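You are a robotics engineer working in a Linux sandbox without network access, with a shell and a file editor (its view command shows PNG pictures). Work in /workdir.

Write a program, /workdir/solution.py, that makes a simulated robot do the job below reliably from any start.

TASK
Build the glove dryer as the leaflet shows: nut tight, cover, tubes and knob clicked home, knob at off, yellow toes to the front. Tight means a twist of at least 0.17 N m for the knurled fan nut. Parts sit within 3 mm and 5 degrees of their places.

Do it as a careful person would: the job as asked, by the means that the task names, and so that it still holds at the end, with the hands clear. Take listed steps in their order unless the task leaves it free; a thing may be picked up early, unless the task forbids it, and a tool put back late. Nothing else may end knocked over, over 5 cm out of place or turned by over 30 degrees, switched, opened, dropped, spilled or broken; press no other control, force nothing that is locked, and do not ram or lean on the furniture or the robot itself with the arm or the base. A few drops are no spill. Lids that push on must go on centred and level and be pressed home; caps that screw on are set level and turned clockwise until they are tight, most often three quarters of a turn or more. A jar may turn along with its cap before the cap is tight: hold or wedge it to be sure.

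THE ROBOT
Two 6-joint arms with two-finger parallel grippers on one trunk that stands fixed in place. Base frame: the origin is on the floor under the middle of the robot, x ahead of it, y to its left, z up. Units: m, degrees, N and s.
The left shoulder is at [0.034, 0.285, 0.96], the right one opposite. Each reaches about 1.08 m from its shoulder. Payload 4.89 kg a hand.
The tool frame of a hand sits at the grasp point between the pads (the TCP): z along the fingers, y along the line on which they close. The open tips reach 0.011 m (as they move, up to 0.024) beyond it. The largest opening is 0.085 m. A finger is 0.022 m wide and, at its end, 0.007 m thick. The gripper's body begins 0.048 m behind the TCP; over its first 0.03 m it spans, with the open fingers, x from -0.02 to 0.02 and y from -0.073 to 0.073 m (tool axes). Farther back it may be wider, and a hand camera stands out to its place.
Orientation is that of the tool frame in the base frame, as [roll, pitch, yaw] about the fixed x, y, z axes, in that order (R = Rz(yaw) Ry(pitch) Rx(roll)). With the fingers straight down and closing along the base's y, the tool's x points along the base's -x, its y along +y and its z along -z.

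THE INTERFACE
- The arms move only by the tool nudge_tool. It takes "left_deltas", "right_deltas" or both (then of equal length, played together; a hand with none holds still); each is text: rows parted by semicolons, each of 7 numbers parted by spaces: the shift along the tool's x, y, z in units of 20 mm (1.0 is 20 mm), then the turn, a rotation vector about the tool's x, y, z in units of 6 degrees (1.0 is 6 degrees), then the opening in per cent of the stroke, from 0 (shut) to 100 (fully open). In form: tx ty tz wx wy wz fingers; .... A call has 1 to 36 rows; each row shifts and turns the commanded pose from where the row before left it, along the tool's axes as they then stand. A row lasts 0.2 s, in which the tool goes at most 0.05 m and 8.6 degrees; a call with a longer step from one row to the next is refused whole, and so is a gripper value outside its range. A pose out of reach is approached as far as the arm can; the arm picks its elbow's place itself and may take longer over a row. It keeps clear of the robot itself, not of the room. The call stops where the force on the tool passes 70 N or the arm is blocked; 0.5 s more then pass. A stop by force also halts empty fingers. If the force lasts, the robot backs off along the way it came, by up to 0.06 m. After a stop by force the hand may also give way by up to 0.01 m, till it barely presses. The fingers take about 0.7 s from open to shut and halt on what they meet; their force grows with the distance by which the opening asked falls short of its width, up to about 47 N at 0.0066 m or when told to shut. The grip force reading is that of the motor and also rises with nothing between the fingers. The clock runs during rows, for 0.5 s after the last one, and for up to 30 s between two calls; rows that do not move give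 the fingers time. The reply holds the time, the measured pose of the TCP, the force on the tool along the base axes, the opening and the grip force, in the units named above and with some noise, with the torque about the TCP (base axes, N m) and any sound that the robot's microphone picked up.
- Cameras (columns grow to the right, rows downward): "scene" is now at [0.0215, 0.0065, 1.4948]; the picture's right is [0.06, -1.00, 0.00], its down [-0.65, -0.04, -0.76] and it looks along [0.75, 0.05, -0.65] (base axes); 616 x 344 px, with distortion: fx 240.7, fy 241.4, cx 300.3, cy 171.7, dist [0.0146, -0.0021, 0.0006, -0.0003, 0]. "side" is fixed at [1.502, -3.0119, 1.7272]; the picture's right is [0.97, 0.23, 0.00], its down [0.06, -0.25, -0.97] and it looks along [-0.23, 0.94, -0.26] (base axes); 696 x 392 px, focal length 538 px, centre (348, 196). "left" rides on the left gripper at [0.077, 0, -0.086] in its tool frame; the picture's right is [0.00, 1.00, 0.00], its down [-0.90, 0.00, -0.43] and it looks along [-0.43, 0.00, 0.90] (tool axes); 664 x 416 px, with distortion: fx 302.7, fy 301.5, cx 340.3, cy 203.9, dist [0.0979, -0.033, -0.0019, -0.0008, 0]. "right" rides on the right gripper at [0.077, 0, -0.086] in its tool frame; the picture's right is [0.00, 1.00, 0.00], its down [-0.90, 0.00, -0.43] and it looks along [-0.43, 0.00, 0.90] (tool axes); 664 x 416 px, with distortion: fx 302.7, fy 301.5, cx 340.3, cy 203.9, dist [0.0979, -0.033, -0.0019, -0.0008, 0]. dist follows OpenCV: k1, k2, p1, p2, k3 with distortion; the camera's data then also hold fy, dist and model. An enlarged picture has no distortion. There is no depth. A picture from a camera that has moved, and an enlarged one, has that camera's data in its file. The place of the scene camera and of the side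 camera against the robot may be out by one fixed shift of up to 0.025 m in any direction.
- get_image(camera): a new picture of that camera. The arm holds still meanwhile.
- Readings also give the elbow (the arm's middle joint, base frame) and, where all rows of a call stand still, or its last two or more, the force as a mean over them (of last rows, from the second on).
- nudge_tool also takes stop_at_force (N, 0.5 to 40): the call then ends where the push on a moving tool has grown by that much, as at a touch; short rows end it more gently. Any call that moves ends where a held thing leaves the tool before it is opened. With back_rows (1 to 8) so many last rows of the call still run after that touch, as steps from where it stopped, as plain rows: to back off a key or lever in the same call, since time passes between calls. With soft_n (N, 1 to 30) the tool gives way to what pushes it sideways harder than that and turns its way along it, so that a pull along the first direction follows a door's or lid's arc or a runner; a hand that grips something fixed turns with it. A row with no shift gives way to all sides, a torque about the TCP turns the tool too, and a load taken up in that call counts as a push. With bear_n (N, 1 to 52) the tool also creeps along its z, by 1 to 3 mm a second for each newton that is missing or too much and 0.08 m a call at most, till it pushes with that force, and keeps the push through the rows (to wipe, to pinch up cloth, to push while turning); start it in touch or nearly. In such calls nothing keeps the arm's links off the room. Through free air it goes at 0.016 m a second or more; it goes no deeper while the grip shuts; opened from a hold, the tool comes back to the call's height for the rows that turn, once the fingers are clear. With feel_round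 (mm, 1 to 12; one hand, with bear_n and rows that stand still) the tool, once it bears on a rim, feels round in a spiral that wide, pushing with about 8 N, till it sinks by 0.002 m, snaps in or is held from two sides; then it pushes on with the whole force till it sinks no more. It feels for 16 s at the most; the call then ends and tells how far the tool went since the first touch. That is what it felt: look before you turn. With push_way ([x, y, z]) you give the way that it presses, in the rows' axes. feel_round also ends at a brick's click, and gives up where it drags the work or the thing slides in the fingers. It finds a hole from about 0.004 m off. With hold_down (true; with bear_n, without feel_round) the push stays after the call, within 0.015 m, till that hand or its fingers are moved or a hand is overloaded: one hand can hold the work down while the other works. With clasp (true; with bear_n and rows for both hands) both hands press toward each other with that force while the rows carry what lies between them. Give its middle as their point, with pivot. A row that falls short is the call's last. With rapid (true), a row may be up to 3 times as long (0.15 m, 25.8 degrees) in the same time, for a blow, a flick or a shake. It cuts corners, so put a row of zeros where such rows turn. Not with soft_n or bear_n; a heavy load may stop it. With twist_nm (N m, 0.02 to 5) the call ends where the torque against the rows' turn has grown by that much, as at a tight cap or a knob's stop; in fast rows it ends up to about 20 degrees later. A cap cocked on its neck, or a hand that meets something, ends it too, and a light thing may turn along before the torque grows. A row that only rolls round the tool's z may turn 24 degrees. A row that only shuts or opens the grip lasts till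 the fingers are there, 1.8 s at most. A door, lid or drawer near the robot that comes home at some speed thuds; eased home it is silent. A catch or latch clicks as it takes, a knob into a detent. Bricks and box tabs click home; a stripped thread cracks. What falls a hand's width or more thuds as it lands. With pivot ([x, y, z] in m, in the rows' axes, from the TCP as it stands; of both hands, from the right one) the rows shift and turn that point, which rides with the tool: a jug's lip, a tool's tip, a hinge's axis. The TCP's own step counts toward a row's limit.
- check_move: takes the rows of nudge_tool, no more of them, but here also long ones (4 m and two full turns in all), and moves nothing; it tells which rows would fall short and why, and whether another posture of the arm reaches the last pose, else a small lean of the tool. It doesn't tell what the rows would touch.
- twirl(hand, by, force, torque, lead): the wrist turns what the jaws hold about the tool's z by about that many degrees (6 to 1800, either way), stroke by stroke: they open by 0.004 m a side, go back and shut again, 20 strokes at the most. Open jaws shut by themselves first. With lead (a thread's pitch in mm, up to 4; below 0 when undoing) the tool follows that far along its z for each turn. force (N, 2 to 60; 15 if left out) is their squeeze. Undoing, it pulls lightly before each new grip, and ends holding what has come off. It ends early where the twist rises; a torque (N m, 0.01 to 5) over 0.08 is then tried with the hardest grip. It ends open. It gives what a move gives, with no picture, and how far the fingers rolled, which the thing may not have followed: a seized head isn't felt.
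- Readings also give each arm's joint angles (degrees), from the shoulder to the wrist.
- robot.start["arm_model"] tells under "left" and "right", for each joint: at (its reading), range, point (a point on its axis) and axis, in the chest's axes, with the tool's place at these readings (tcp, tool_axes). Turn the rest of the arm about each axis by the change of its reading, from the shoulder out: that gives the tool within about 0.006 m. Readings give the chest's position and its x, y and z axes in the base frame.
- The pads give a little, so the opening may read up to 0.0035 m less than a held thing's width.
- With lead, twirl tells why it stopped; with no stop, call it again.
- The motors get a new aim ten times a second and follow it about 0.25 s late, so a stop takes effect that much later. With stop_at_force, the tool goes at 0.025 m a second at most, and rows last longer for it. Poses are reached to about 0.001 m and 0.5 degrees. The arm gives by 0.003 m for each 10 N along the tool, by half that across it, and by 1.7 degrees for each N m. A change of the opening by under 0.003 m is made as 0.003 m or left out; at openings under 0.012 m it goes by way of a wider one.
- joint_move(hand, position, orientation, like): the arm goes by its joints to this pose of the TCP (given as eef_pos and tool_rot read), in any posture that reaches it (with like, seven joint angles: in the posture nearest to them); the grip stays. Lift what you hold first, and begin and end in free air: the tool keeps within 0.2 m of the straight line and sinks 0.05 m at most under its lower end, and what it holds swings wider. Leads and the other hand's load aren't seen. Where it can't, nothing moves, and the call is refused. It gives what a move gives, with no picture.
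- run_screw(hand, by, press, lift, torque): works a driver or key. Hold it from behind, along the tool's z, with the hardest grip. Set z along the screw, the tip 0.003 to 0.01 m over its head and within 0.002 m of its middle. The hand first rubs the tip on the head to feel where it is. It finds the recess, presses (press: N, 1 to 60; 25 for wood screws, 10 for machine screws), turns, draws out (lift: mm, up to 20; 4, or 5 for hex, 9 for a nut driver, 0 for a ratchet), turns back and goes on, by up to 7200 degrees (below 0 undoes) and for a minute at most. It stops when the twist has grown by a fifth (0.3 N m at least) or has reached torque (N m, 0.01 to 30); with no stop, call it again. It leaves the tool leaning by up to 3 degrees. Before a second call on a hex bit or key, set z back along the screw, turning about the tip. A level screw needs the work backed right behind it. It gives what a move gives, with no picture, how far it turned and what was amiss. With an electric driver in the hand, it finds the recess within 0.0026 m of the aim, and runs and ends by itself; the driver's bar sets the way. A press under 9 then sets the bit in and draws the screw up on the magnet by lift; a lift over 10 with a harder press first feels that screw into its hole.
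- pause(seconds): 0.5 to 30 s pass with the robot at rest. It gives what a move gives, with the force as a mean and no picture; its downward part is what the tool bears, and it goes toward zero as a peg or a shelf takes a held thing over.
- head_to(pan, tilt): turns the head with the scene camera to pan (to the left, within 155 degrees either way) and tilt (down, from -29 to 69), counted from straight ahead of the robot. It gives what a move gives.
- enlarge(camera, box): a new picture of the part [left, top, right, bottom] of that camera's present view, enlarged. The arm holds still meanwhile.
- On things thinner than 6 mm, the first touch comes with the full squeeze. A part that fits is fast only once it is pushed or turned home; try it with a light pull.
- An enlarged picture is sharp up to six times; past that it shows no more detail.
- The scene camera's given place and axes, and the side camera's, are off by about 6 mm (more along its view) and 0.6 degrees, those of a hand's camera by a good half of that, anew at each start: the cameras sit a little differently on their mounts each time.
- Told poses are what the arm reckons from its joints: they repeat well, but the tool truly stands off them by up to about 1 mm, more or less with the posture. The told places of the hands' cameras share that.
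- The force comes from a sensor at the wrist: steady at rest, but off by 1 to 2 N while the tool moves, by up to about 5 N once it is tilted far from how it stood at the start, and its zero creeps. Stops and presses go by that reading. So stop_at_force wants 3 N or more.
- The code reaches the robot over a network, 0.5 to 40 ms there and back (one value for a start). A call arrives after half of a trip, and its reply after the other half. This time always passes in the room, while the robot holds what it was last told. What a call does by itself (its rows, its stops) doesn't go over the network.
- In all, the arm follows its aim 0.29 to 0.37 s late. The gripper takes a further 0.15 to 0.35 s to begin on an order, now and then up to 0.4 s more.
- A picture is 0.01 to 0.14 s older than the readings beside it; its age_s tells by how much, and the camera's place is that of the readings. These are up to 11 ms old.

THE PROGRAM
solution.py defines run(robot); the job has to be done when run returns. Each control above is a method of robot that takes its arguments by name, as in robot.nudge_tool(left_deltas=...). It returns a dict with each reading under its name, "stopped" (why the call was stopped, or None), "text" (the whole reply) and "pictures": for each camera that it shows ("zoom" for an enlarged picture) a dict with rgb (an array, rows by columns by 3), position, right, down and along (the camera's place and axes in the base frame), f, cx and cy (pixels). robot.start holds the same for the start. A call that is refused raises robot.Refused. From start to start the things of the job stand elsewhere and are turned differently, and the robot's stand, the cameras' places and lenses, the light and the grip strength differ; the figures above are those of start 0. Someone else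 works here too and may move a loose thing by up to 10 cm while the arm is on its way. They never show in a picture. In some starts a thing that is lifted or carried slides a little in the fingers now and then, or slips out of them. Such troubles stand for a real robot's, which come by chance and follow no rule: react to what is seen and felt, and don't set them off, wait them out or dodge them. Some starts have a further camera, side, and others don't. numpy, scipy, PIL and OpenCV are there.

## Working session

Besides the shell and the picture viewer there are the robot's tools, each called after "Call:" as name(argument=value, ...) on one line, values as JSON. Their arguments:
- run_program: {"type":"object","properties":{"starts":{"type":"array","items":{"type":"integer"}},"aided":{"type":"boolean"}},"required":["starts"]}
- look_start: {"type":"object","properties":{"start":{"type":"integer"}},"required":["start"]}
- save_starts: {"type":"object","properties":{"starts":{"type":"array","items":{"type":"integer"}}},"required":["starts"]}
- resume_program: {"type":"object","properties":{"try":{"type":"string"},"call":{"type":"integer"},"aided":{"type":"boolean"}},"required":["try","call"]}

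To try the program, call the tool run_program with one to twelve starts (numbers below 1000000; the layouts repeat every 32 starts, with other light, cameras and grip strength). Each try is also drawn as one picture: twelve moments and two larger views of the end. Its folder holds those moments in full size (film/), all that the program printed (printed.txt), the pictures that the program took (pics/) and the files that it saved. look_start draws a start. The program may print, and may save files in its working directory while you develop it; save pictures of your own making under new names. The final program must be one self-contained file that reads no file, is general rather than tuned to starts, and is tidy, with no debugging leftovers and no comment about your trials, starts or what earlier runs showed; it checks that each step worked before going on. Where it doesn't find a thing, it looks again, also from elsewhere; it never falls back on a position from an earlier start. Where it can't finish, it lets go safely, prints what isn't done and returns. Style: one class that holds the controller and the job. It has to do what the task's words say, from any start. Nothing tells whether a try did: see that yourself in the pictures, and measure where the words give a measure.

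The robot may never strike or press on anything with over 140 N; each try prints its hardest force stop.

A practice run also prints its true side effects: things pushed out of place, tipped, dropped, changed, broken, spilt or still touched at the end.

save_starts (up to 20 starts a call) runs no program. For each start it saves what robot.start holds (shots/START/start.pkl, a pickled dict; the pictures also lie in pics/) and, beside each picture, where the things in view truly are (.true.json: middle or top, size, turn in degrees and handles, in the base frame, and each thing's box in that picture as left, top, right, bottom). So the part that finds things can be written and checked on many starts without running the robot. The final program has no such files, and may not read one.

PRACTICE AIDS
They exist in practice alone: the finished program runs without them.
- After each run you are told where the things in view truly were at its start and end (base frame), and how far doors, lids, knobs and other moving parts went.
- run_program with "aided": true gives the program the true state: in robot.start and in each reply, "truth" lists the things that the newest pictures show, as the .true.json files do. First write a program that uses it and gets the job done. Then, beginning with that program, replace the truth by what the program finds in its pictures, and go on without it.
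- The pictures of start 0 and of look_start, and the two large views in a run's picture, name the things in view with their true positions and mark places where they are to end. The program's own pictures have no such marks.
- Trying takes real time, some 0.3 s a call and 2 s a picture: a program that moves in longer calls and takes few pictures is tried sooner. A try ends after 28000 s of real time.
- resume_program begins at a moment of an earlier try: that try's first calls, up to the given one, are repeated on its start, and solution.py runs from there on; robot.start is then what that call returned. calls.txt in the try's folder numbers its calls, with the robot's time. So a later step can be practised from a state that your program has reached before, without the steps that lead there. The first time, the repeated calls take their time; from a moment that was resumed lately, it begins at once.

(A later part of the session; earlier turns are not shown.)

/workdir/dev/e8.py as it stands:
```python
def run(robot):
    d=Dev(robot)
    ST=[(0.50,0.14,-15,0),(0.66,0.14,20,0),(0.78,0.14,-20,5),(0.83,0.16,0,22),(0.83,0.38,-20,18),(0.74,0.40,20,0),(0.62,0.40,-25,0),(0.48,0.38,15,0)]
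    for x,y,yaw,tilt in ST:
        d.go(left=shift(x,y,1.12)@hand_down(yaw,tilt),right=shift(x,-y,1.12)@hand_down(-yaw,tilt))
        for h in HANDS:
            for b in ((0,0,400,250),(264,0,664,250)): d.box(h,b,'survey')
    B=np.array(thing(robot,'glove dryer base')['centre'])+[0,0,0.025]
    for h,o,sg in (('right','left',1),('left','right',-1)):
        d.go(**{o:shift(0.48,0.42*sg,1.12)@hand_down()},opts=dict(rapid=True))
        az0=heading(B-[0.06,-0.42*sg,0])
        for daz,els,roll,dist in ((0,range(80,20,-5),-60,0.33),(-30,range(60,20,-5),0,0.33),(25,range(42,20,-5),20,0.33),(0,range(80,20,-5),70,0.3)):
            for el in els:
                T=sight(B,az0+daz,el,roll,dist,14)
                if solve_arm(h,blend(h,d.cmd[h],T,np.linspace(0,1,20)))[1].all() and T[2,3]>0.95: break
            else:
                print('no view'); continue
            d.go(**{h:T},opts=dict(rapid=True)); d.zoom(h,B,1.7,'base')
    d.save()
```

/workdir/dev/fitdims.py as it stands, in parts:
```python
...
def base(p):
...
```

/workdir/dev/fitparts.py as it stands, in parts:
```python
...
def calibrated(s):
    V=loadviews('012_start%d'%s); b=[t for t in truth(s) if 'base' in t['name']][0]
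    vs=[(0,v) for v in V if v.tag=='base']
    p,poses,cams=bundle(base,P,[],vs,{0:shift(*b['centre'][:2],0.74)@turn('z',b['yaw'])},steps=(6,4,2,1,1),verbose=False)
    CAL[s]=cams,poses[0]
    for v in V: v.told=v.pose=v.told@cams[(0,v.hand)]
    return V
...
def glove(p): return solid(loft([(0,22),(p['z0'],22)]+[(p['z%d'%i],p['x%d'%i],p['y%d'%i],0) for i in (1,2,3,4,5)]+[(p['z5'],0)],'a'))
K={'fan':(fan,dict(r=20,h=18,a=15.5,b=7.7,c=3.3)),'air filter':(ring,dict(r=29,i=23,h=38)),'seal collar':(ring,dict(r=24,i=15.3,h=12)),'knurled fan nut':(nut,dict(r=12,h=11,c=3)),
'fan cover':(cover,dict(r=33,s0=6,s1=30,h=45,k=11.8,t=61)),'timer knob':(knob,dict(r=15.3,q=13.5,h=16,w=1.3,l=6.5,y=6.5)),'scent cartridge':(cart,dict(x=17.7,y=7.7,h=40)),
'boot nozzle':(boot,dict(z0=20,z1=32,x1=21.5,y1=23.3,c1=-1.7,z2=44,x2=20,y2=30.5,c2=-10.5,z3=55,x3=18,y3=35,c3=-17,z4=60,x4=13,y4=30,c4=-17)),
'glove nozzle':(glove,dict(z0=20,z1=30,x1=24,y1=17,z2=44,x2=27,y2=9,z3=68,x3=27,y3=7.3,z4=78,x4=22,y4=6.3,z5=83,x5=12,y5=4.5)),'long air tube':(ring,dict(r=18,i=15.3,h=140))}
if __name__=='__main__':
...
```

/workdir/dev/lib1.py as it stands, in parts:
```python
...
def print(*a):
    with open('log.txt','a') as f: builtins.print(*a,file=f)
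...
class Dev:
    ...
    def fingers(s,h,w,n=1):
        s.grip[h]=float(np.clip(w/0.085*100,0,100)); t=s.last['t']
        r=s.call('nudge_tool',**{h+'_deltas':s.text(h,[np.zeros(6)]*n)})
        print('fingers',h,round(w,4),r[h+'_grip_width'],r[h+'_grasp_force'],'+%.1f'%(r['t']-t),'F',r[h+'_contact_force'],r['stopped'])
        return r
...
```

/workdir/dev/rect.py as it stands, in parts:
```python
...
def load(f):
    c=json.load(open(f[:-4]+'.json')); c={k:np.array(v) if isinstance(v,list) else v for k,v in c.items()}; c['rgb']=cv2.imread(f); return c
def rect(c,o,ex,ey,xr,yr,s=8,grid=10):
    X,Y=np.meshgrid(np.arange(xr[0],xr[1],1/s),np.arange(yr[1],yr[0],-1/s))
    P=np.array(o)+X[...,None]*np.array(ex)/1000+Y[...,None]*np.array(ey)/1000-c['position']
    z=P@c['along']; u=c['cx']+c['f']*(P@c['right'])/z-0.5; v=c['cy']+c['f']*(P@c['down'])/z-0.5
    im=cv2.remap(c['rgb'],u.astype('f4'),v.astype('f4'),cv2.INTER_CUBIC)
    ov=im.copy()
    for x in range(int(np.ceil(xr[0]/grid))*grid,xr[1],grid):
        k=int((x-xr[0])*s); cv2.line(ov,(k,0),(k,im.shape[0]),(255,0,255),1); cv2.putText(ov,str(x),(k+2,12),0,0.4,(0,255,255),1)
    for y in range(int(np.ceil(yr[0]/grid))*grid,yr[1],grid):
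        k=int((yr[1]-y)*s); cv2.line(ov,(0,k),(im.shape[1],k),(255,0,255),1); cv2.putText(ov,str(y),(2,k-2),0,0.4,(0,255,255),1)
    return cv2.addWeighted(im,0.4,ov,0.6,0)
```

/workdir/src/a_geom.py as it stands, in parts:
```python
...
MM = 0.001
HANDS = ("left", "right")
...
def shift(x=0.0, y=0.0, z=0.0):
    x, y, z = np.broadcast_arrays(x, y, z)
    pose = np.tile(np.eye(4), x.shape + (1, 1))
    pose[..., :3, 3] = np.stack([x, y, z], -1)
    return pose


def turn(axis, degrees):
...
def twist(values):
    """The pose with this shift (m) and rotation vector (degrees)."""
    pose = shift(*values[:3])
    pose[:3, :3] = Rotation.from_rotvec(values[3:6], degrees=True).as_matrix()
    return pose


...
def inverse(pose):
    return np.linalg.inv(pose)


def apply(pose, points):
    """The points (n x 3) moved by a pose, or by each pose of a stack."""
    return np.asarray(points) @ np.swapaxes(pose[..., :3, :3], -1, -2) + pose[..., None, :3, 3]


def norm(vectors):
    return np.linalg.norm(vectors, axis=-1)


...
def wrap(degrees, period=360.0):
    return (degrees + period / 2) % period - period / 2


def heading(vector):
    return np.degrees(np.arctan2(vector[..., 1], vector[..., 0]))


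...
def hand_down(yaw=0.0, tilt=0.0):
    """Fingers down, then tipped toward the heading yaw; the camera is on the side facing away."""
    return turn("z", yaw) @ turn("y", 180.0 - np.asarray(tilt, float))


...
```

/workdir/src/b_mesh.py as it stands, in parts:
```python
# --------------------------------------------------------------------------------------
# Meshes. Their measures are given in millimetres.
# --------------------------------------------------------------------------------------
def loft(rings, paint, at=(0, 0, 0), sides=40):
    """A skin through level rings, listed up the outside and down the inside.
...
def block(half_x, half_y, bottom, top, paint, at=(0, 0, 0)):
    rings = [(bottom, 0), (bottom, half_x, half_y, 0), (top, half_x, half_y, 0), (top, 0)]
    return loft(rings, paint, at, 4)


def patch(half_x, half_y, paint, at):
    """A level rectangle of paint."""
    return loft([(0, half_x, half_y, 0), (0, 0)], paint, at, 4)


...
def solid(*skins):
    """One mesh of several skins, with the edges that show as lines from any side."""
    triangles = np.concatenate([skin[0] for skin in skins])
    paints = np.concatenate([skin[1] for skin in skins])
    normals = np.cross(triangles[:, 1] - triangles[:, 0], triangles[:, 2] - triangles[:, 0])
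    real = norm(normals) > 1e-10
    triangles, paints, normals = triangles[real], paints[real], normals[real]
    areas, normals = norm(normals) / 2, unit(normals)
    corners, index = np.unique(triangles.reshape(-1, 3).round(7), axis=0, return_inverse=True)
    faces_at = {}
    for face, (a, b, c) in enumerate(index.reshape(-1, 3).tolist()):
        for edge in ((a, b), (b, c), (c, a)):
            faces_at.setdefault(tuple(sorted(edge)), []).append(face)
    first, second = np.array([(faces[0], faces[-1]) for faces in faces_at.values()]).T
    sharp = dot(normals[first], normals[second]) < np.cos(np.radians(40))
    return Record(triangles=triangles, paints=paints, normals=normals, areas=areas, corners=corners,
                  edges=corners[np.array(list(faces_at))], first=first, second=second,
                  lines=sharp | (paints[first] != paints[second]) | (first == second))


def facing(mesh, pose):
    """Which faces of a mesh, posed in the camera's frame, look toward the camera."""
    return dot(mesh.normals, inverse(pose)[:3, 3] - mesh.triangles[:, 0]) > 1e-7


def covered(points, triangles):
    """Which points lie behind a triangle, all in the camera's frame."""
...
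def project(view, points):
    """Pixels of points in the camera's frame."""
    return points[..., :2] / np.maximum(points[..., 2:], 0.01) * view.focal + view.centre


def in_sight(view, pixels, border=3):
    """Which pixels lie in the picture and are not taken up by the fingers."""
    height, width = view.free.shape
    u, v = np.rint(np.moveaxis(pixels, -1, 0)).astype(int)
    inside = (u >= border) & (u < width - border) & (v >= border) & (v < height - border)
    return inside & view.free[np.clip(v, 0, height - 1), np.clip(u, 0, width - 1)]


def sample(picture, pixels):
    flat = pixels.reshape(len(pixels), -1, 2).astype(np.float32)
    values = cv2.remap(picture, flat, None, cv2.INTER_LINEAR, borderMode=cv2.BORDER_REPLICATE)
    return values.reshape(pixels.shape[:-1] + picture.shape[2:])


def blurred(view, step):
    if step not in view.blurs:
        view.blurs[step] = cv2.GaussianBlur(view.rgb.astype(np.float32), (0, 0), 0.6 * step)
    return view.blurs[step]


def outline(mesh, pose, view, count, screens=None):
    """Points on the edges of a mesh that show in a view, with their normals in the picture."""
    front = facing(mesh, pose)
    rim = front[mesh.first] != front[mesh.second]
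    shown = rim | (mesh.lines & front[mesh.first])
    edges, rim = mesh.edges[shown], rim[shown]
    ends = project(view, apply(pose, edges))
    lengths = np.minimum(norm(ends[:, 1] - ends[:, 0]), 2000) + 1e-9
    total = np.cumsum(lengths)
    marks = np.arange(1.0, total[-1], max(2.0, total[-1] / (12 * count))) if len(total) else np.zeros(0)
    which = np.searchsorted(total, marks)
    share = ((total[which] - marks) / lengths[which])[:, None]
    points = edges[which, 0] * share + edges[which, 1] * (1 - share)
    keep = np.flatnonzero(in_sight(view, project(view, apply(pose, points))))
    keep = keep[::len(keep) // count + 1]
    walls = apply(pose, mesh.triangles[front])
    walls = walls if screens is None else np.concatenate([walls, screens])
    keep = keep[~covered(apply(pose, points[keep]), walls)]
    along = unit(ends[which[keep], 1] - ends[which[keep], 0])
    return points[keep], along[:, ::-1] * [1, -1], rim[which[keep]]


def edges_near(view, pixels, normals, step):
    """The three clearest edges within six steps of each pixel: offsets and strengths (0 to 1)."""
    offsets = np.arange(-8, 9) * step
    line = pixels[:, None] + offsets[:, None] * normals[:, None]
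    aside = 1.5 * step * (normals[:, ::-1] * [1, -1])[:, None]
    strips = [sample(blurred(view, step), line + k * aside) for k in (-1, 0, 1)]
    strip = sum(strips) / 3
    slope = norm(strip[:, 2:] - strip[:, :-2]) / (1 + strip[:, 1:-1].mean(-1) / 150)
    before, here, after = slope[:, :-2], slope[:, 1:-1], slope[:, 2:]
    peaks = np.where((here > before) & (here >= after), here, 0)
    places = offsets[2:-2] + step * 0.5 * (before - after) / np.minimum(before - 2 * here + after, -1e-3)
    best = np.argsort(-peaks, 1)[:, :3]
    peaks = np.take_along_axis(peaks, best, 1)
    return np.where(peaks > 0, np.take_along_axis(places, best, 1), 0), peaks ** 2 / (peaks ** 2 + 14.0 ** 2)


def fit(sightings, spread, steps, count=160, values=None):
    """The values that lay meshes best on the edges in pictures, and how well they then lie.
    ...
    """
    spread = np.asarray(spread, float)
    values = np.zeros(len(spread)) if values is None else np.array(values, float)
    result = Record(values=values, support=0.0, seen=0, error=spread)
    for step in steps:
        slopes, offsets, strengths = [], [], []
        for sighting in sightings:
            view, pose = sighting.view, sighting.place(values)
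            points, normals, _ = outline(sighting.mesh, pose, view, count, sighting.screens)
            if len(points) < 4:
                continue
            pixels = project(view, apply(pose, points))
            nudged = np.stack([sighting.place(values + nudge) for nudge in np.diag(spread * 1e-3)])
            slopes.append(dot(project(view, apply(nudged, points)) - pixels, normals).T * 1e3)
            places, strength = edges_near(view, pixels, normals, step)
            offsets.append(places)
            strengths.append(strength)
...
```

View /tmp/c.png

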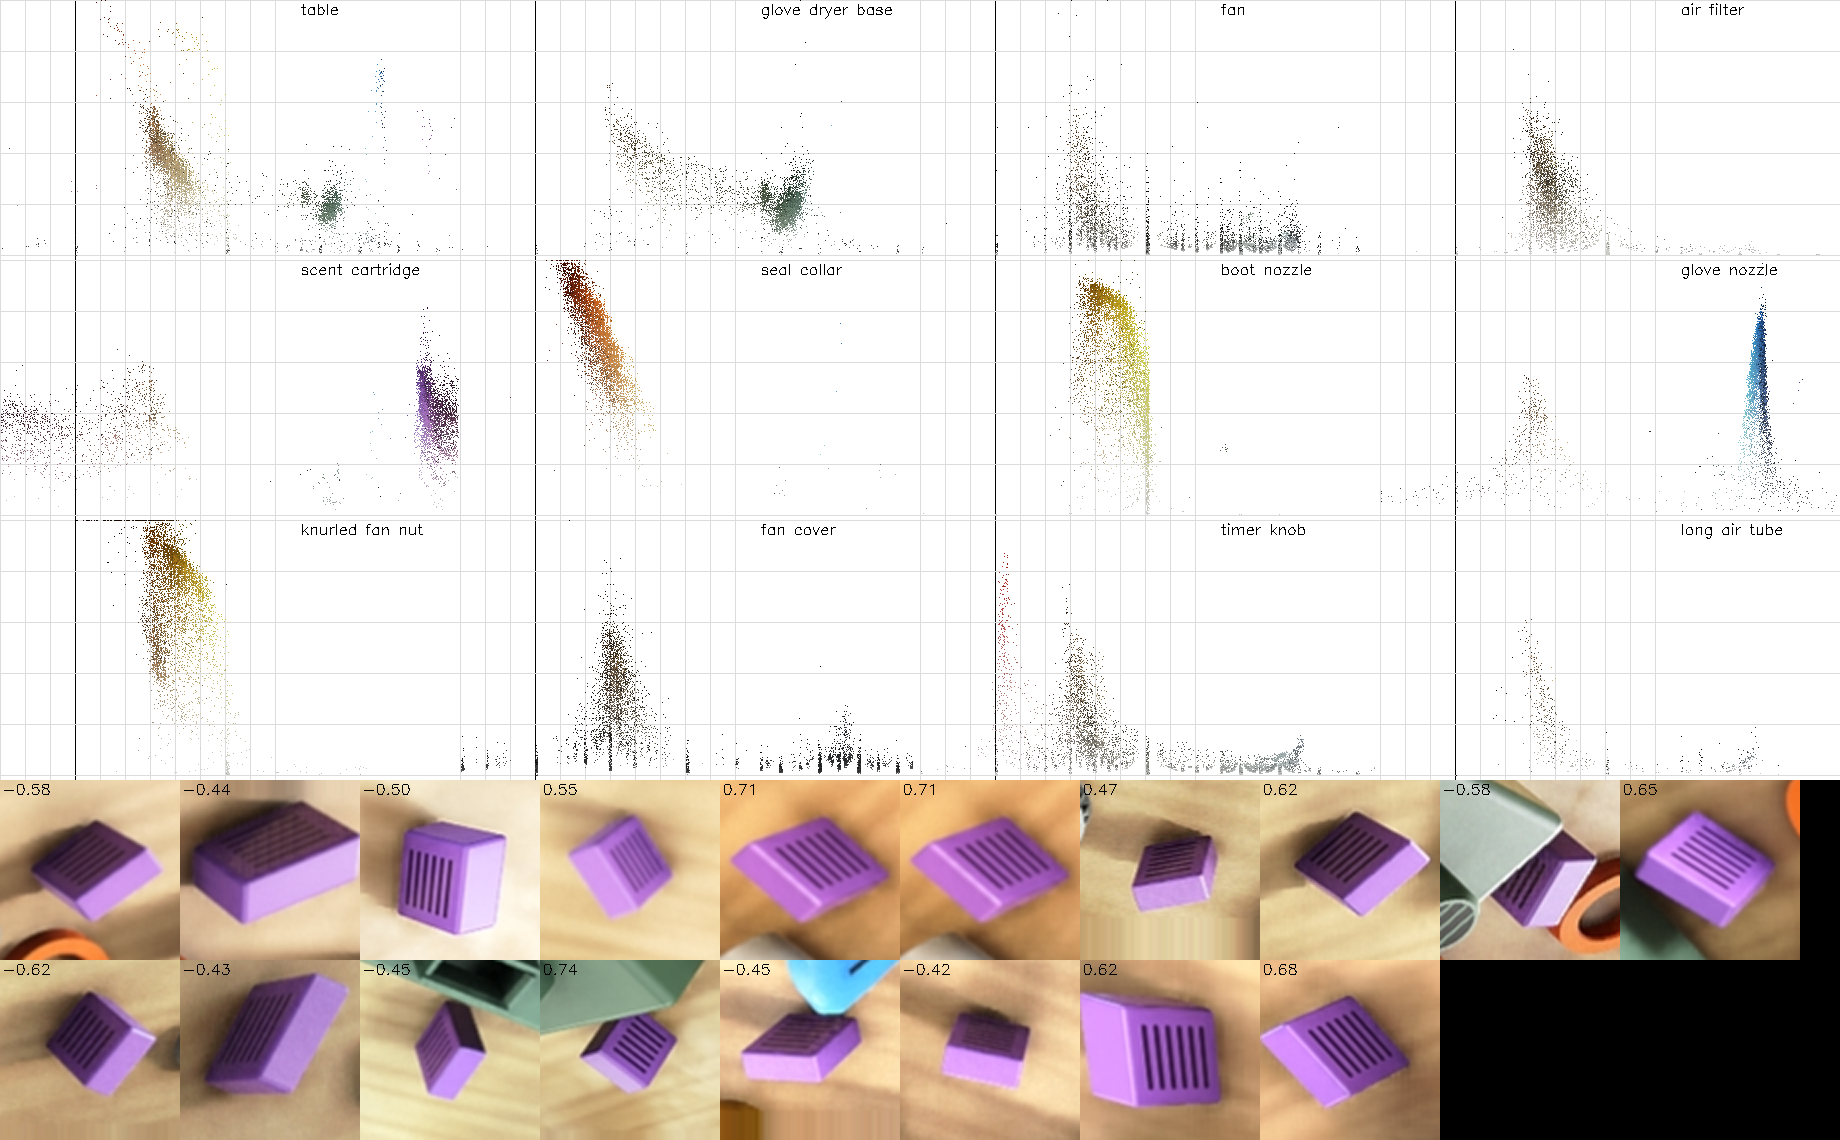

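```bash
cd /workdir
python3 - <<'E'
s=open('src/b_mesh.py').read()
s=s.replace('''def in_sight(view, pixels, border=3):
    """Which pixels lie in the picture and are not taken up by the fingers."""
    height, width = view.free.shape
    u, v = np.rint(np.moveaxis(pixels, -1, 0)).astype(int)
    inside = (u >= border) & (u < width - border) & (v >= border) & (v < height - border)
    return inside & view.free[np.clip(v, 0, height - 1), np.clip(u, 0, width - 1)]


def sample(picture, pixels):
    flat = pixels.reshape(len(pixels), -1, 2).astype(np.float32)
    values = cv2.remap(picture, flat, None, cv2.INTER_LINEAR, borderMode=cv2.BORDER_REPLICATE)
    return values.reshape(pixels.shape[:-1] + picture.shape[2:])


def blurred(view, step):
    if step not in view.blurs:
        view.blurs[step] = cv2.GaussianBlur(view.rgb.astype(np.float32), (0, 0), 0.6 * step)
    return view.blurs[step]
''','''def in_sight(view, pixels):
    return ((pixels > 3) & (pixels < view.size - 4)).all(-1)


def sample(picture, pixels):
    flat = pixels.reshape(len(pixels), -1, 2).astype(np.float32)
    values = cv2.remap(picture, flat, None, cv2.INTER_LINEAR, borderMode=cv2.BORDER_REPLICATE)
    return values.reshape(pixels.shape[:-1] + picture.shape[2:]).astype(np.float32)
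''')
s=s.replace('''def outline(mesh, pose, view, count, screens=None):''','''def outline(mesh, pose, view, count, screens):''')
s=s.replace('''    rim = front[mesh.first] != front[mesh.second]
    shown = rim | (mesh.lines & front[mesh.first])
    edges, rim = mesh.edges[shown], rim[shown]
''','''    edges = mesh.edges[(front[mesh.first] != front[mesh.second]) | (mesh.lines & front[mesh.first])]
''')
s=s.replace('''    walls = apply(pose, mesh.triangles[front])
    walls = walls if screens is None else np.concatenate([walls, screens])
''','''    walls = np.concatenate([apply(pose, mesh.triangles[front]), screens])
''')
s=s.replace('''along[:, ::-1] * [1, -1], rim[which[keep]]''','''along[:, ::-1] * [1, -1]''')
s=s.replace('''    strips = [sample(blurred(view, step), line + k * aside) for k in (-1, 0, 1)]
    strip = sum(strips) / 3
''','''    strip = sum(sample(view.pyramid[step], (line + k * aside) / step) for k in (-1, 0, 1)) / 3
''')
s=s.replace("points, normals, _ = outline","points, normals = outline")
s=s.replace('''    return Record(triangles=triangles, paints=paints, normals=normals, areas=areas, corners=corners,
                  edges=corners[np.array(list(faces_at))], first=first, second=second,
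                  lines=sharp | (paints[first] != paints[second]) | (first == second))
''','''    return Record(skin=(triangles, paints), triangles=triangles, paints=paints, normals=normals,
                  areas=areas, corners=corners, centre=(corners.min(0) + corners.max(0)) / 2,
                  edges=corners[np.array(list(faces_at))], first=first, second=second,
                  lines=sharp | (paints[first] != paints[second]) | (first == second))
''')
s=s.replace('''def facing(mesh, pose):''','''def lump(half_x, half_y, bottom, top, rounding=None, at=(0, 0)):
    """A box with rounded upright edges, fully round if no rounding is given: its pose and measures."""
    rounding = min(half_x, half_y) if rounding is None else rounding
    return (shift(at[0] * MM, at[1] * MM, (bottom + top) / 2 * MM),
            np.array([half_x, half_y, (top - bottom) / 2, rounding]) * MM)


def lumps_at(pose, lumps):
    return [(pose @ place, size) for place, size in lumps]


def distance_to(lumps, points):
    """The distance from each point to the nearest lump; below zero inside one."""
    x, y, z = np.ascontiguousarray(np.moveaxis(points, -1, 0), np.float32)
    least = np.full(x.shape, 1.0, np.float32)
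    for place, size in lumps:
        *halves, rounding = size.tolist()
        a, b, c = (np.abs(row[0] * x + row[1] * y + row[2] * z + row[3]) - half
                   for row, half in zip(inverse(place).tolist(), halves))
        side = corner_distance(a + rounding, b + rounding) - rounding
        least = np.minimum(least, corner_distance(side, c))
    return least


def corner_distance(first, second):
    """The distance to a right-angled corner from the distances to its two faces."""
    outside = np.sqrt(np.maximum(first, 0) ** 2 + np.maximum(second, 0) ** 2)
    return outside + np.minimum(np.maximum(first, second), 0)


def facing(mesh, pose):''')
s=s.replace("# Meshes. Their measures are given in millimetres.","# Shapes: meshes for seeing, lumps for keeping clear. Measures are given in millimetres.")
open('src/b_mesh.py','w').write(s)
E
cat > src/c_parts.py <<'E'


# --------------------------------------------------------------------------------------
# The gripper
# --------------------------------------------------------------------------------------

STROKE = 0.085
CAMERA_MOUNT = shift(0.077, 0, -0.086) @ turn("y", -25.5) @ turn("z", 90)


def finger_reach(opening):
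    """How far the finger tips reach beyond the tool's point."""
    return np.sqrt(0.0575 ** 2 - (opening / 2 - 0.0055) ** 2) - 0.033


def finger_screens(opening):
    """Triangles, in the tool's frame, behind which the hand's camera sees nothing."""
    half, tip = opening / 2 / MM, finger_reach(opening) / MM
    skins = [block(12, 7.5, tip - 45, tip + 1, "dark", (0, side * (half + 7), 0)) for side in (-1, 1)]
    skins += [block(17, 24, tip - 85, tip - 38, "dark", (0, side * (half + 16), 0)) for side in (-1, 1)]
    return np.concatenate([skin[0] for skin in skins])


def hand_balls(opening):
    """Balls (x, y, z, radius in the tool's frame) that fill the finger ends and the rest of the hand."""
    half, tip = opening / 2 / MM, finger_reach(opening) / MM
    pairs = [(x, y) for x in (-1, 1) for y in (-1, 1)]
    ends = [(7.5 * x, y * (half + 3.5), tip - 3.5, 3.8) for x, y in pairs]
    ends += [(4.5 * x, y * (half + 6.5), tip - back, 7.5) for x, y in pairs for back in (13, 28)]
    rest = [(5 * x, y * (half + 6), tip - 44, 11) for x, y in pairs]
    for y in (-1, 1):
        rest += [(0, y * (half + 22), tip - 54, 15), (0, y * (half / 2 + 42), -59, 17), (0, y * 52, -80, 21)]
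    rest += [(0, 0, -88, 42), (0, 0, -125, 46), (0, 0, -160, 46), (0, 0, -200, 48),
             (85, 0, -90, 24), (55, 0, -105, 18), (-42, 0, -90, 26)]
    return np.array(ends) * MM, np.array(rest) * MM


# --------------------------------------------------------------------------------------
# The dryer's parts. Each has its origin under its axis and stands along z as it is built in.
# The base's front is toward its -y.
# --------------------------------------------------------------------------------------

ALL_ROUND = np.arange(0, 360, 15)
ACROSS_X, ACROSS_Y = (90, 270), (0, 180)
DECK = 61
FRONT_SPIGOTS, REAR_SPIGOTS = [(-110, -52), (110, -52)], [(-95, 55), (95, 55)]
SHORT, LONG = 80, 140


def grips(width, height, depth, yaws, tilts=(0, 10, 20, 30, 40, 50), squeeze=0, penalty=0.0):
    """Ways to pinch a part's axis at that height, so deep between the pads, with the jaws level."""
    found = []
    for yaw in yaws:
        for tilt in sorted({*tilts, *(-tilt for tilt in tilts)}):
            pinch = shift(0, 0, (height + 2 * abs(np.sin(np.radians(tilt)))) * MM) @ hand_down(yaw, tilt)
            aside = -np.clip(tilt / 4, -5, 5) * MM
            found.append(Record(pose=pinch @ shift(aside, 0, depth * MM - finger_reach(width * MM)),
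                                width=width * MM, squeeze=squeeze * MM, penalty=penalty))
    return found


def kind(name, colour, skins, lumps, holds=(), period=0, push=10, clicks=False, two_ended=False, lying=()):
    """period is the turn after which the part looks the same (0: round); push seats it (N)."""
    mesh = solid(*skins)
    spins = turn("z", np.arange(0, 360, period) if period else ALL_ROUND)
    if two_ended:
        spins = np.concatenate([spins, spins @ shift(0, 0, 2 * mesh.centre[2]) @ turn("x", 180)])
    rests = [Record(pose=np.eye(4), period=period)]
    for tipped in lying:
        corners = apply(tipped, mesh.corners)
        middle = (corners.min(0) + corners.max(0)) / 2
        rests.append(Record(pose=shift(-middle[0], -middle[1], -corners[:, 2].min()) @ tipped,
                            period=180 if two_ended else 360))
    return Record(name=name, colour=colour, mesh=mesh, lumps=lumps, grips=holds, period=period, spins=spins,
                  push=push, clicks=clicks, rests=rests)


def base_kind():
    bends = np.radians([0, 30, 60, 90])
    rim = [(4.5 * (1 - np.cos(bend)), 4.5 * (1 - np.sin(bend))) for bend in bends]
    rim += [(DECK - height, inset) for height, inset in rim[::-1]]
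    skins = [loft([(height, 150 - inset, 100 - inset, 0) for height, inset in rim] + [(DECK, 0)], "green", sides=4),
             loft([(DECK, 23.2), (64, 23.2), (65, 22.2), (65, 0)], "dark"),
             loft([(65, 3), (94, 3), (94, 0)], "metal", sides=12),
             loft([(DECK, 2.5), (71, 2.5), (71, 0)], "metal", (0, -68, 0), 12),
             loft([(DECK, 23, 12, 0), (79, 23, 12, 0), (79, 20.5, 10, 0), (62, 19.5, 9, 0), (62, 0)],
                  "green", (0, 72, 0), 4)]
    lumps = [lump(150, 100, 0, DECK, 4), lump(3, 3, DECK, 94), lump(23, 12, DECK, 79, 1, (0, 72))]
    for x, y in FRONT_SPIGOTS + REAR_SPIGOTS:
        skins.append(loft([(DECK, 14.9), (87, 14.9), (91, 12.8), (91, 11.4), (91, 0)],
                          "green green green grille", (x, y, 0), 24))
        lumps.append(lump(15, 15, DECK, 91, at=(x, y)))
    return kind("base", "green", skins, lumps, period=360)


def ring(outer, inner, height, paint):
    return loft([(0, inner), (0, outer), (height, outer), (height, inner), (0, inner)], paint)


def tube_kind(name, length):
    holds = grips(36, length - 26, 13, [0], (0, 15, 30, 40, 50, 60, 75, 90))
    return kind(name, "plain", [ring(18, 15.1, length, "plain")], [lump(18, 18, 0, length)], holds,
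                push=36, clicks=True, two_ended=True, lying=[turn("y", 90)])


BASE = base_kind()
FAN = kind("fan", "plain",
           [loft([(0, 3), (0, 21), (18, 21), (18, 16), (18, 8.1), (18, 3), (0, 3)],
                 "plain blades plain blades plain plain")],
           [lump(21, 21, 0, 18)], grips(42, 6, 4, [0]))
NUT = kind("fan nut", "yellow",
           [loft([(0, 3), (0, 9), (1, 9), (1, 12), (11, 12), (11, 3), (0, 3)], "yellow")],
           [lump(12, 12, 0, 11)], grips(24.5, 6, 4, [0]), push=6)
FILTER = kind("filter", "plain", [ring(29, 23.2, 38, "plain")], [lump(29, 29, 0, 38)],
              grips(58, 22, 8, [0], squeeze=54), push=6, two_ended=True)
COVER = kind("cover", "dark",
             [loft([(0, 0), (0, 33.2), (8, 33.2), (35, 33.2), (43, 33.2), (45, 31.2), (45, 11.3), (61, 11.3), (61, 0)],
                   "dark dark slots dark dark dark dark dark")],
             [lump(33.2, 33.2, 0, 45), lump(11.5, 11.5, 45, 61)], grips(23.6, 52, 4, [0]), push=36, clicks=True)
KNOB = kind("knob", "plain",
            [loft([(0, 0), (0, 15.7), (16, 14), (16, 0)], "plain"), patch(1.3, 6.3, "red", (0, 7.2, 16.1))],
            [lump(15.5, 15.5, 0, 16)], grips(30, 9, 4, ALL_ROUND), period=360, push=36, clicks=True)
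CARTRIDGE = kind("cartridge", "purple", [block(17.7, 7.7, 0, 40, "purple")], [lump(18, 8, 0, 40, 1)],
                 grips(16, 32, 7, ACROSS_Y) + grips(36, 32, 7, ACROSS_X), period=180, push=25)
COLLAR = kind("collar", "orange", [ring(24, 15.4, 12, "orange")], [lump(24, 24, 0, 12)],
              grips(48, 6, 4, [0], squeeze=44.5), push=5, two_ended=True)
SHORT_TUBE, LONG_TUBE = tube_kind("short tube", SHORT), tube_kind("long tube", LONG)
GLOVE = kind("glove nozzle", "blue",
             [loft([(0, 0), (0, 22), (20, 22), (30, 23.6, 16.3, 0), (44, 26.7, 9, 0), (68, 26.7, 7.6, 0),
                    (78, 22, 6.3, 0), (83, 13, 5, 0), (83, 0)], "blue")],
             [lump(22, 22, 0, 28), lump(27, 10, 28, 83)],
             grips(17, 60, 10, ACROSS_Y) + grips(53.5, 58, 10, ACROSS_X, penalty=1.0), period=180)
BOOT = kind("boot nozzle", "yellow",
            [loft([(0, 0), (0, 22), (20, 22), (32, 21.5, 23.3, -2), (44, 21, 30.8, -10.7), (54, 19.5, 35, -17),
                   (60, 15, 31.3, -16.8), (60, 0, 0, -16.8)], "yellow")],
            [lump(22, 22, 0, 38), lump(21, 36, 38, 60, at=(0, -15))],
            grips(43, 35, 9, ACROSS_X), period=360)


def site(part_kind, x, y, seat, entry):
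    """A part's place on the base: its foot rests at the height seat and first meets its mate at entry."""
    return Record(kind=part_kind, pose=shift(x * MM, y * MM, seat * MM), travel=(entry - seat) * MM, filled=False)


def leaflet_steps():
    """The places to fill, step by step as the leaflet orders them."""
    return [[site(FAN, 0, 0, 65, 94)],
            [site(NUT, 0, 0, 83, 94)],
            [site(FILTER, 0, 0, DECK, 94)],
            [site(COVER, 0, 0, DECK, 99)],
            [site(KNOB, 0, -68, DECK, 71), site(CARTRIDGE, 0, 72, 62, 79)],
            [site(COLLAR, x, y, DECK, 91) for x, y in FRONT_SPIGOTS + REAR_SPIGOTS],
            [site(SHORT_TUBE, x, y, 73, 91) for x, y in FRONT_SPIGOTS]
            + [site(LONG_TUBE, x, y, 73, 91) for x, y in REAR_SPIGOTS],
            [site(GLOVE, x, y, 53 + SHORT, 73 + SHORT) for x, y in FRONT_SPIGOTS]
            + [site(BOOT, x, y, 53 + LONG, 73 + LONG) for x, y in REAR_SPIGOTS]]
E
cat > src/d_find.py <<'E'


# --------------------------------------------------------------------------------------
# Finding parts in pictures
# --------------------------------------------------------------------------------------

TABLE_GUESS = 0.74
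CELL, LAYER = 4 * MM, 8 * MM
GRID_CORNER, GRID_SIZE = np.array([0.3, -0.7]), (250, 350)


def ramp(values, zero, one):
    return np.clip((values - zero) / (one - zero), 0, 1)


def colour_maps(rgb):
    """How well each pixel suits each paint (0 to 255), judged against the wood of the table."""
    hue, _, value = cv2.split(cv2.cvtColor(rgb.astype(np.float32), cv2.COLOR_RGB2HSV))
    depth = (value - rgb.min(-1)) / (value + 25)
    woody = (np.abs(hue - 38) < 14) & (depth > 0.12) & (depth < 0.6) & (value > 90)
    wood = [np.median(channel[woody]) for channel in (hue, depth, value)] if woody.mean() > 0.08 else [38, 0.35, 200]

    def hues(middle, half):
        return ramp(np.abs(wrap(hue - middle)), half + 3, half - 3)

    vivid = ramp(depth - wood[1], 0.1, 0.25)
    green = hues(130, 55) * ramp(depth, 0.05, 0.11)
    blue = hues(212, 23) * ramp(depth, 0.15, 0.3)
    plain = ramp(depth / wood[1], 0.8, 0.45) * (1 - green)
    maps = dict(green=green, blue=blue, plain=plain,
                purple=hues(292, 42) * ramp(depth, 0.1, 0.2),
                orange=hues(wood[0] - 20, 17) * vivid,
                yellow=np.maximum(hues(wood[0] + 15, 20) * vivid, hues(60, 6) * ramp(depth, 0.15, 0.3)),
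                red=hues(0, 16) * ramp(depth, 0.1, 0.3),
                dark=ramp(value / wood[2], 0.6, 0.4) * ramp(depth, 0.5, 0.3) * (1 - green),
                white=plain * ramp(value / wood[2], 0.6, 0.8),
                wood=hues(wood[0], 14) * (1 - plain) * (1 - vivid))
    return {paint: (255 * suits).astype(np.uint8) for paint, suits in maps.items()}


def make_view(picture, hand, tool, opening):
    """A hand camera's picture, prepared for fitting. Its pose is the told one until it is calibrated."""
    told = shift(*picture["position"])
    told[:3, :3] = Rotation.from_matrix(np.stack([picture[axis] for axis in ("right", "down", "along")], -1)).as_matrix()
    rgb = np.ascontiguousarray(picture["rgb"])
    pyramid = {1: cv2.GaussianBlur(rgb, (0, 0), 0.6), 2: cv2.pyrDown(rgb)}
    for step in (4, 8):
        pyramid[step] = cv2.pyrDown(pyramid[step // 2])
    return Record(hand=hand, tool=tool, told=told, pose=told, pyramid=pyramid, colours=colour_maps(pyramid[2]),
                  focal=picture["f"], centre=np.array([picture["cx"], picture["cy"]]) - 0.5,
                  size=np.array(rgb.shape[1::-1]), fingers=apply(inverse(told) @ tool, finger_screens(opening)))


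def screens_in(view, things):
    """The triangles that the fingers and these things (mesh, pose) turn toward a camera."""
    posed = [(mesh, inverse(view.pose) @ pose) for mesh, pose in things]
    return np.concatenate([view.fingers] + [apply(pose, mesh.triangles[facing(mesh, pose)]) for mesh, pose in posed])


def paint_match(mesh, pose, sightings):
    """How well the colours in the pictures suit the mesh's paints, each paint counting alike."""
    suits = {}
    for sighting in sightings:
        view, place = sighting.view, inverse(sighting.view.pose) @ pose
        front = facing(mesh, place)
        walls = np.concatenate([apply(place, mesh.triangles[front]), sighting.screens])
        for paint in set(mesh.paints[front]) & set(view.colours):
            faces = np.flatnonzero(front & (mesh.paints == paint))
            total = np.cumsum(mesh.areas[faces])
            chosen = faces[np.searchsorted(total, total[-1] * (np.arange(len(SCATTER)) + 0.5) / len(SCATTER))]
            points = apply(place, (mesh.triangles[chosen] * SCATTER[..., None]).sum(1))
            pixels = project(view, points)
            pixels = pixels[in_sight(view, pixels) & ~covered(points, walls)]
            if len(pixels):
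                suits.setdefault(paint, []).extend(sample(view.colours[paint], pixels / 2) / 255)
    return np.mean([np.mean(values) for values in suits.values()]) if suits else 0.0


SCATTER = np.random.default_rng(0).dirichlet([2, 2, 2], 40)


def locate(mesh, pose, views, spread, steps, hiding=(), axes=np.eye(4), count=160):
    """Refine a mesh's pose. spread is its doubt along and about the axes (mm, degrees)."""
    frame = axes.copy()
    frame[:3, 3] = apply(pose, [mesh.centre])[0]
    local = inverse(frame) @ pose

    def sighting(view):
        seen_from = inverse(view.pose) @ frame
        return Record(mesh=mesh, view=view, screens=screens_in(view, hiding),
                      place=lambda values: seen_from @ twist(values) @ local)

    sightings = [sighting(view) for view in views]
    result = fit(sightings, np.maximum(spread, 0.01) * [MM, MM, MM, 1, 1, 1], steps, count)
    result.pose = frame @ twist(result.values) @ local
    result.match = paint_match(mesh, result.pose, sightings)
    result.score = result.support * (0.3 + 0.7 * result.match)
    return result


def turn_to_mark(pose, views):
    """The knob's pose turned so that its red mark lies where the pictures show it."""
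    poses = pose @ turn("z", np.arange(0, 360, 6))
    mark = np.array([(0, along, 16) for along in (5, 7, 9, 11)]) * MM
    redness = sum(sample(view.colours["red"], project(view, apply(inverse(view.pose) @ poses, mark)) / 2).sum(1)
                  for view in views)
    return poses[np.argmax(redness + np.roll(redness, 1) + np.roll(redness, -1))]


def best_views(views, mesh, pose, count):
    """The views that show most of a mesh, and show it largest."""
    def worth(view):
        points = apply(inverse(view.pose) @ pose, mesh.corners[::7])
        share = in_sight(view, project(view, points)).mean()
        return (share > 0.3) * share ** 2 * view.focal / norm(points).mean()

    return [view for view in sorted(views, key=worth, reverse=True)[:count] if worth(view) > 0]


def seen_from_above(view, paint, height):
    """A colour map laid on the grid at that height, and which cells the picture covers."""
    grid = inverse(view.pose) @ shift(*GRID_CORNER, height)
    lens = np.array([[view.focal, 0, view.centre[0]], [0, view.focal, view.centre[1]], [0, 0, 2]])
    warp = lens @ np.stack([grid[:3, 0] * CELL, grid[:3, 1] * CELL, grid[:3, 3]], -1)
    both = cv2.merge([view.colours[paint], np.full_like(view.colours[paint], 255)])
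    laid = cv2.warpPerspective(both, warp, GRID_SIZE, flags=cv2.INTER_LINEAR | cv2.WARP_INVERSE_MAP)
    xs, ys = (np.arange(size, dtype=np.float32) for size in GRID_SIZE)
    ahead = (warp[2, 0] * xs + warp[2, 2]) + (warp[2, 1] * ys)[:, None] > 0
    return laid[..., 0] * ahead / np.float32(255), laid[..., 1] * ahead / np.float32(255)


def colour_layer(views, paint, height):
    """For each cell at that height, the share of the views that show this paint there."""
    suits, seen = np.zeros((2, *GRID_SIZE[::-1]), np.float32)
    for view in views:
        more_suits, more_seen = seen_from_above(view, paint, height)
        suits += more_suits
        seen += more_seen
    return suits / (seen + 0.4)


def likely_poses(part_kind, rest, layer_at, table, count):
    """Poses on the table at which the part's bulk is filled with its colour and the air round it is not."""
    corners = apply(rest.pose, part_kind.mesh.corners)
    span = int((norm(corners[:, :2]).max() + 10 * MM) / CELL)
    heights = np.arange(LAYER / 2, corners[:, 2].max() + 10 * MM, LAYER)
    z, y, x = np.meshgrid(heights, *[np.arange(-span, span + 1) * CELL] * 2, indexing="ij")
    yaws = np.arange(0, rest.period or 1, 15)
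    scores = []
    for yaw in yaws:
        gap = distance_to(lumps_at(turn("z", yaw) @ rest.pose, part_kind.lumps), np.stack([x, y, z], -1))
        inside, around = gap < -1 * MM, (gap > 3 * MM) & (gap < 11 * MM)
        weights = (inside / inside.sum() - around / around.sum()).astype(np.float32)
        scores.append(sum(cv2.filter2D(layer_at(part_kind.colour, level), -1, kernel)
                          for level, kernel in enumerate(weights)))
    best, best_yaw = np.max(scores, 0), yaws[np.argmax(scores, 0)]
    rows, columns = np.nonzero((best >= cv2.dilate(best, np.ones((9, 9)))) & (best > max(0.06, 0.35 * best.max())))
    return [shift(*GRID_CORNER + CELL * np.array([columns[k], rows[k]]), table)
            @ turn("z", best_yaw[rows[k], columns[k]]) @ rest.pose
            for k in np.argsort(-best[rows, columns])[:count]]


def layer_cache(views, table):
    return functools.lru_cache(40)(lambda paint, level: colour_layer(views, paint, table + (level + 0.5) * LAYER))


def find_base(views):
    """The base's pose from the survey, or None."""
    rest = Record(pose=np.eye(4), period=180)
    fits = [locate(BASE.mesh, pose @ turn("z", yaw), best_views(views, BASE.mesh, pose, 10),
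                   [10, 10, 3, 0, 0, 5], (8, 8, 4, 4, 2, 2), count=300)
            for pose in likely_poses(BASE, rest, layer_cache(views, TABLE_GUESS), TABLE_GUESS, 1) for yaw in (0, 180)]
    best = max(fits, key=lambda result: result.support, default=None)
    return best.pose if best and best.match > 0.4 else None


def calibrate(views, base):
    """The base's pose, and how each hand's camera sits on its mount, from many views of the base."""
    def base_at(values):
        return base @ twist(np.r_[values[:3], 0, 0, values[3]])

    def mount_at(values, hand):
        return twist(values[4 + 6 * HANDS.index(hand):][:6])

    sightings = [Record(mesh=BASE.mesh, view=view, screens=view.fingers,
                        place=lambda values, view=view: inverse(view.told @ mount_at(values, view.hand)) @ base_at(values))
                 for view in views]
    result = fit(sightings, [5 * MM] * 3 + [2] + ([3 * MM] * 3 + [0.4] * 3) * 2, (8, 4, 2, 2, 1, 1), 400)
    return base_at(result.values), {hand: mount_at(result.values, hand) for hand in HANDS}


def find_parts(views, wanted, dryer, base):
    """The loose parts on the table; wanted lists a kind once for each part of that kind."""
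    layer_at = layer_cache(views, base[2, 3])
    candidates = []
    for part_kind in {entry.name: entry for entry in wanted}.values():
        for rest in part_kind.rests:
            for pose in likely_poses(part_kind, rest, layer_at, base[2, 3], 12):
                if distance_to(lumps_at(base, BASE.lumps), apply(pose, [part_kind.mesh.centre]))[0] > 5 * MM:
                    candidates.append(examine(part_kind, pose, views, [(dryer, base)]))
    found, missing = [], [entry.name for entry in wanted]
    for part in sorted(candidates, key=lambda part: -part.score):
        if part.score > 0.2 and part.kind.name in missing and not any(overlap(part, other) for other in found):
            found.append(part)
            missing.remove(part.kind.name)
    return found


def examine(part_kind, pose, views, hiding):
    """A part fitted to the views near a pose at which it may rest."""
    mesh, views = part_kind.mesh, best_views(views, part_kind.mesh, pose, 6)
    pose = locate(mesh, pose, views, [5, 5, 0, 0, 0, 12], (2, 2), hiding, count=80).pose
    if part_kind is KNOB and views:
        pose = turn_to_mark(pose, views)
    result = locate(mesh, pose, views, [3, 3, 1, 0, 0, 6], (1, 1), hiding, count=80)
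    return Record(kind=part_kind, pose=result.pose, score=result.score * min(1.0, result.seen / 60))


def overlap(first, second):
    points = apply(first.pose, first.kind.mesh.corners)
    return (distance_to(lumps_at(second.pose, second.kind.lumps), points).min() < -5 * MM
            or norm(points.mean(0) - apply(second.pose, [second.kind.mesh.centre])[0]) < 20 * MM)
E
sed -i '1s/^/import functools\n/' src/a_geom.py
cat > dev/vis.py <<'E'
import pickle,json,sys,time,glob
import os
os.environ['OMP_NUM_THREADS']='1'; os.environ['OPENBLAS_NUM_THREADS']='1'
for _f in sorted(glob.glob('/workdir/src/[a-f]_*.py')): exec(compile(open(_f).read(),_f,'exec'))
np.set_printoptions(suppress=True,linewidth=170,precision=4)
def mkview(p):
    v=make_view(p,p['hand'],p['tool'],p['width']); v.tag=p.get('tag'); v.width=p['width']; v.truth=p.get('truth'); v.rgb=v.pyramid[1]
    if 'pose' in p: v.pose=p['pose']
    return v
def loadviews(d): return [mkview(p) for p in pickle.load(open(f'/workdir/runs/{d}/views.pkl','rb'))]
def overlay(view,items,scale=1,count=900,crop=None,flip=True,hiding=()):
    im=cv2.resize(np.ascontiguousarray(view.rgb[...,::-1]),None,fx=scale,fy=scale,interpolation=cv2.INTER_CUBIC)
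    allp=[]
    for mesh,pose in items:
        T=inverse(view.pose)@pose
        if apply(T,mesh.corners)[:,2].max()<0.02: continue
        p,n=outline(mesh,T,view,count,screens_in(view,hiding))
        px=(project(view,apply(T,p))+0.5)*scale-0.5; allp.append(px)
        for u,v in np.rint(px).astype(int): im[v,u]=(255,0,255)
    if crop:
        c=np.vstack(allp[:1]) if allp and len(allp[0]) else np.array([view.size*scale/2]); c=(c.min(0)+c.max(0))/2; im=cv2.getRectSubPix(im,crop,(float(int(c[0]))+.5,float(int(c[1]))+.5))
    return np.ascontiguousarray(im[::-1,::-1]) if flip else im
def label(im,t): cv2.putText(im,t,(2,13),0,.45,(255,255,255),3); cv2.putText(im,t,(2,13),0,.45,(0,0,0),1); return im
def sheet(ims,cols,out='/tmp/a.png'):
    h=max(i.shape[0] for i in ims); w=max(i.shape[1] for i in ims)
    W=np.zeros((h*((len(ims)+cols-1)//cols),w*cols,3),np.uint8)
    for k,i in enumerate(ims): W[k//cols*h:k//cols*h+i.shape[0],k%cols*w:k%cols*w+i.shape[1]]=i
    cv2.imwrite(out,W)
def truth(s):
    th={}
    for f in glob.glob(f'/workdir/shots/{s%32}/pics/*.true.json'):
        for t in json.load(open(f))['things']: th[(t['name'],tuple(t['centre']))]=t
    return list(th.values())
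NAMES={'glove dryer base':BASE,'fan':FAN,'knurled fan nut':NUT,'air filter':FILTER,'fan cover':COVER,'timer knob':KNOB,'scent cartridge':CARTRIDGE,'seal collar':COLLAR,'short air tube':SHORT_TUBE,'long air tube':LONG_TUBE,'glove nozzle':GLOVE,'boot nozzle':BOOT}
WANTED=[s.kind for st in leaflet_steps() for s in st]
E
cat > dev/t_find.py <<'E'
exec(open('/workdir/dev/vis.py').read())
S=[int(a) for a in sys.argv[1:]] or (128,129,130,132,133,135,142,146,147,157)
_ex=examine; C=[]
def examine(*a):
    r=_ex(*a); C.append(r); return r
for s in S:
    V=loadviews(glob.glob('/workdir/runs/0*_start%d'%s)[0].split('/')[-1]); SV=[v for v in V if v.tag=='survey']; t=time.process_time(); C.clear()
    B=find_base(SV); t1=time.process_time()
    B,M=calibrate([v for v in V if v.tag=='base']+best_views(SV,BASE.mesh,B,8),B); t2=time.process_time()
    for v in V: v.pose=v.told@M[v.hand]
    P=find_parts(SV,WANTED,BASE.mesh,B); t3=time.process_time()
    pickle.dump((B,M,[(p.kind.name,p.pose) for p in P]),open('/workdir/dev/scene%d.pkl'%s,'wb'))
    tr=truth(s); b=[t for t in tr if 'base' in t['name']][0]
    print(s,'base',((B[:3,3]-[*b['centre'][:2],.74])*1e3).round(1),wrap(heading(B[:3,0])-b['yaw']).round(1),'n',len(P),'cands',len(C),'t %.1f %.1f %.1f'%(t1-t,t2-t1,t3-t2))
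    o=[]
    for p in P:
        c=apply(p.pose,[p.kind.mesh.centre])[0]; m=[t for t in tr if NAMES[t['name']] is p.kind]
        e=min(m,key=lambda t:norm(c-t['centre'])) if m else None
        d=norm((c-e['centre'])[:2])*1e3 if e else 999
        o.append('%s %.2f%s'%(p.kind.name[:5],p.score,'' if d<3 else ' ?' if 'tube' in p.kind.name and d>30 else ' !%.0f'%d)+(' y%.0f'%wrap(heading(p.pose[:3,0])-e['yaw'],p.kind.period) if p.kind.period and abs(wrap(heading(p.pose[:3,0])-e['yaw'],p.kind.period))>3 else ''))
    print('   ',', '.join(o))
    print('    rest:',', '.join('%s %.2f%s'%(p.kind.name[:5],p.score,'*' if any(overlap(p,q) for q in P) else '') for p in sorted([c for c in C if not any(c is p for p in P)],key=lambda p:-p.score)[:9]))
E
python3 dev/t_find.py 128 130 133
```

```text
128 base [-0.1 -0.3 -1.2] -0.2 n 17 cands 112 t 1.1 0.3 8.4
    colla 0.68, fan 0.68, colla 0.65, knob 0.64, glove 0.62, cover 0.59, long  0.57 ?, glove 0.56, colla 0.55, long  0.50, short 0.49 ?, fan n 0.46, cartr 0.45, short 0.45 ?, boot  0.42, boot  0.38, colla 0.38
    rest: short 0.40, short 0.35, short 0.35, long  0.33, long  0.33, knob 0.32*, short 0.32, long  0.32, long  0.30
130 base [2.  1.  0.2] 0.1 n 16 cands 115 t 1.1 0.3 7.9
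    fan 0.81, colla 0.73, glove 0.71, short 0.67 ?, knob 0.66, colla 0.62, fan n 0.62, long  0.61 ?, short 0.60 ?, colla 0.59, glove 0.57, cover 0.53, cartr 0.51, colla 0.48 !3, long  0.44 !3, boot  0.39
    rest: short 0.54, long  0.36, knob 0.36*, short 0.35, long  0.29, long  0.27*, long  0.26, short 0.25, long  0.25
133 base [-0.2  0.2  0.4] 0.3 n 17 cands 101 t 1.1 0.3 7.8
    long  0.75 ?, fan 0.75, colla 0.72, short 0.66 ?, colla 0.65, glove 0.63, glove 0.62, colla 0.62, cover 0.62, short 0.62 ?, knob 0.61, colla 0.58, boot  0.58, cartr 0.58, fan n 0.53, long  0.50, boot  0.49
    rest: short 0.57, long  0.38, short 0.38, long  0.37, long  0.37, short 0.36, short 0.36, short 0.35, long  0.32
```

```bash
cd /workdir; ls src dev; cat > /tmp/v.py <<'E'
exec(open('/workdir/dev/vis.py').read())
_ex=examine; C=[]
def examine(*a):
    r=_ex(*a); C.append(r); return r
ims=[]
for s in (128,130,133):
    V=loadviews('012_start%d'%s); SV=[v for v in V if v.tag=='survey']; C.clear()
    B,M,_=pickle.load(open('/workdir/dev/scene%d.pkl'%s,'rb'))
    for v in V: v.pose=v.told@M[v.hand]
    P=find_parts(SV,WANTED,BASE.mesh,B)
    L=sorted([c for c in C if 'tube' in c.kind.name],key=lambda p:-p.score)[:7]+sorted([c for c in C if c.kind is BOOT],key=lambda p:-p.score)[:3]
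    for p in L:
        v=best_views(SV,p.kind.mesh,p.pose,1)
        if v: ims.append(label(overlay(v[0],[(p.kind.mesh,p.pose)],1,300,(190,240)),'%s %.2f %.2f,%.2f'%(p.kind.name[:5],p.score,*p.pose[:2,3])))
sheet(ims,10)
E
python3 /tmp/v.py
```

```text
dev:
cal.pkl
e1.py
e2.py
e3.py
e4.py
e5.py
e6.py
e7.py
e8.py
fitdims.py
fitparts.py
lg.sh
lib0.py
lib1.py
mk.sh
px.pkl
rect.py
scene128.pkl
scene130.pkl
scene133.pkl
shape.py
sheet.py
t_find.py
vis.py

src:
a_geom.py
b_mesh.py
c_parts.py
d_find.py
```

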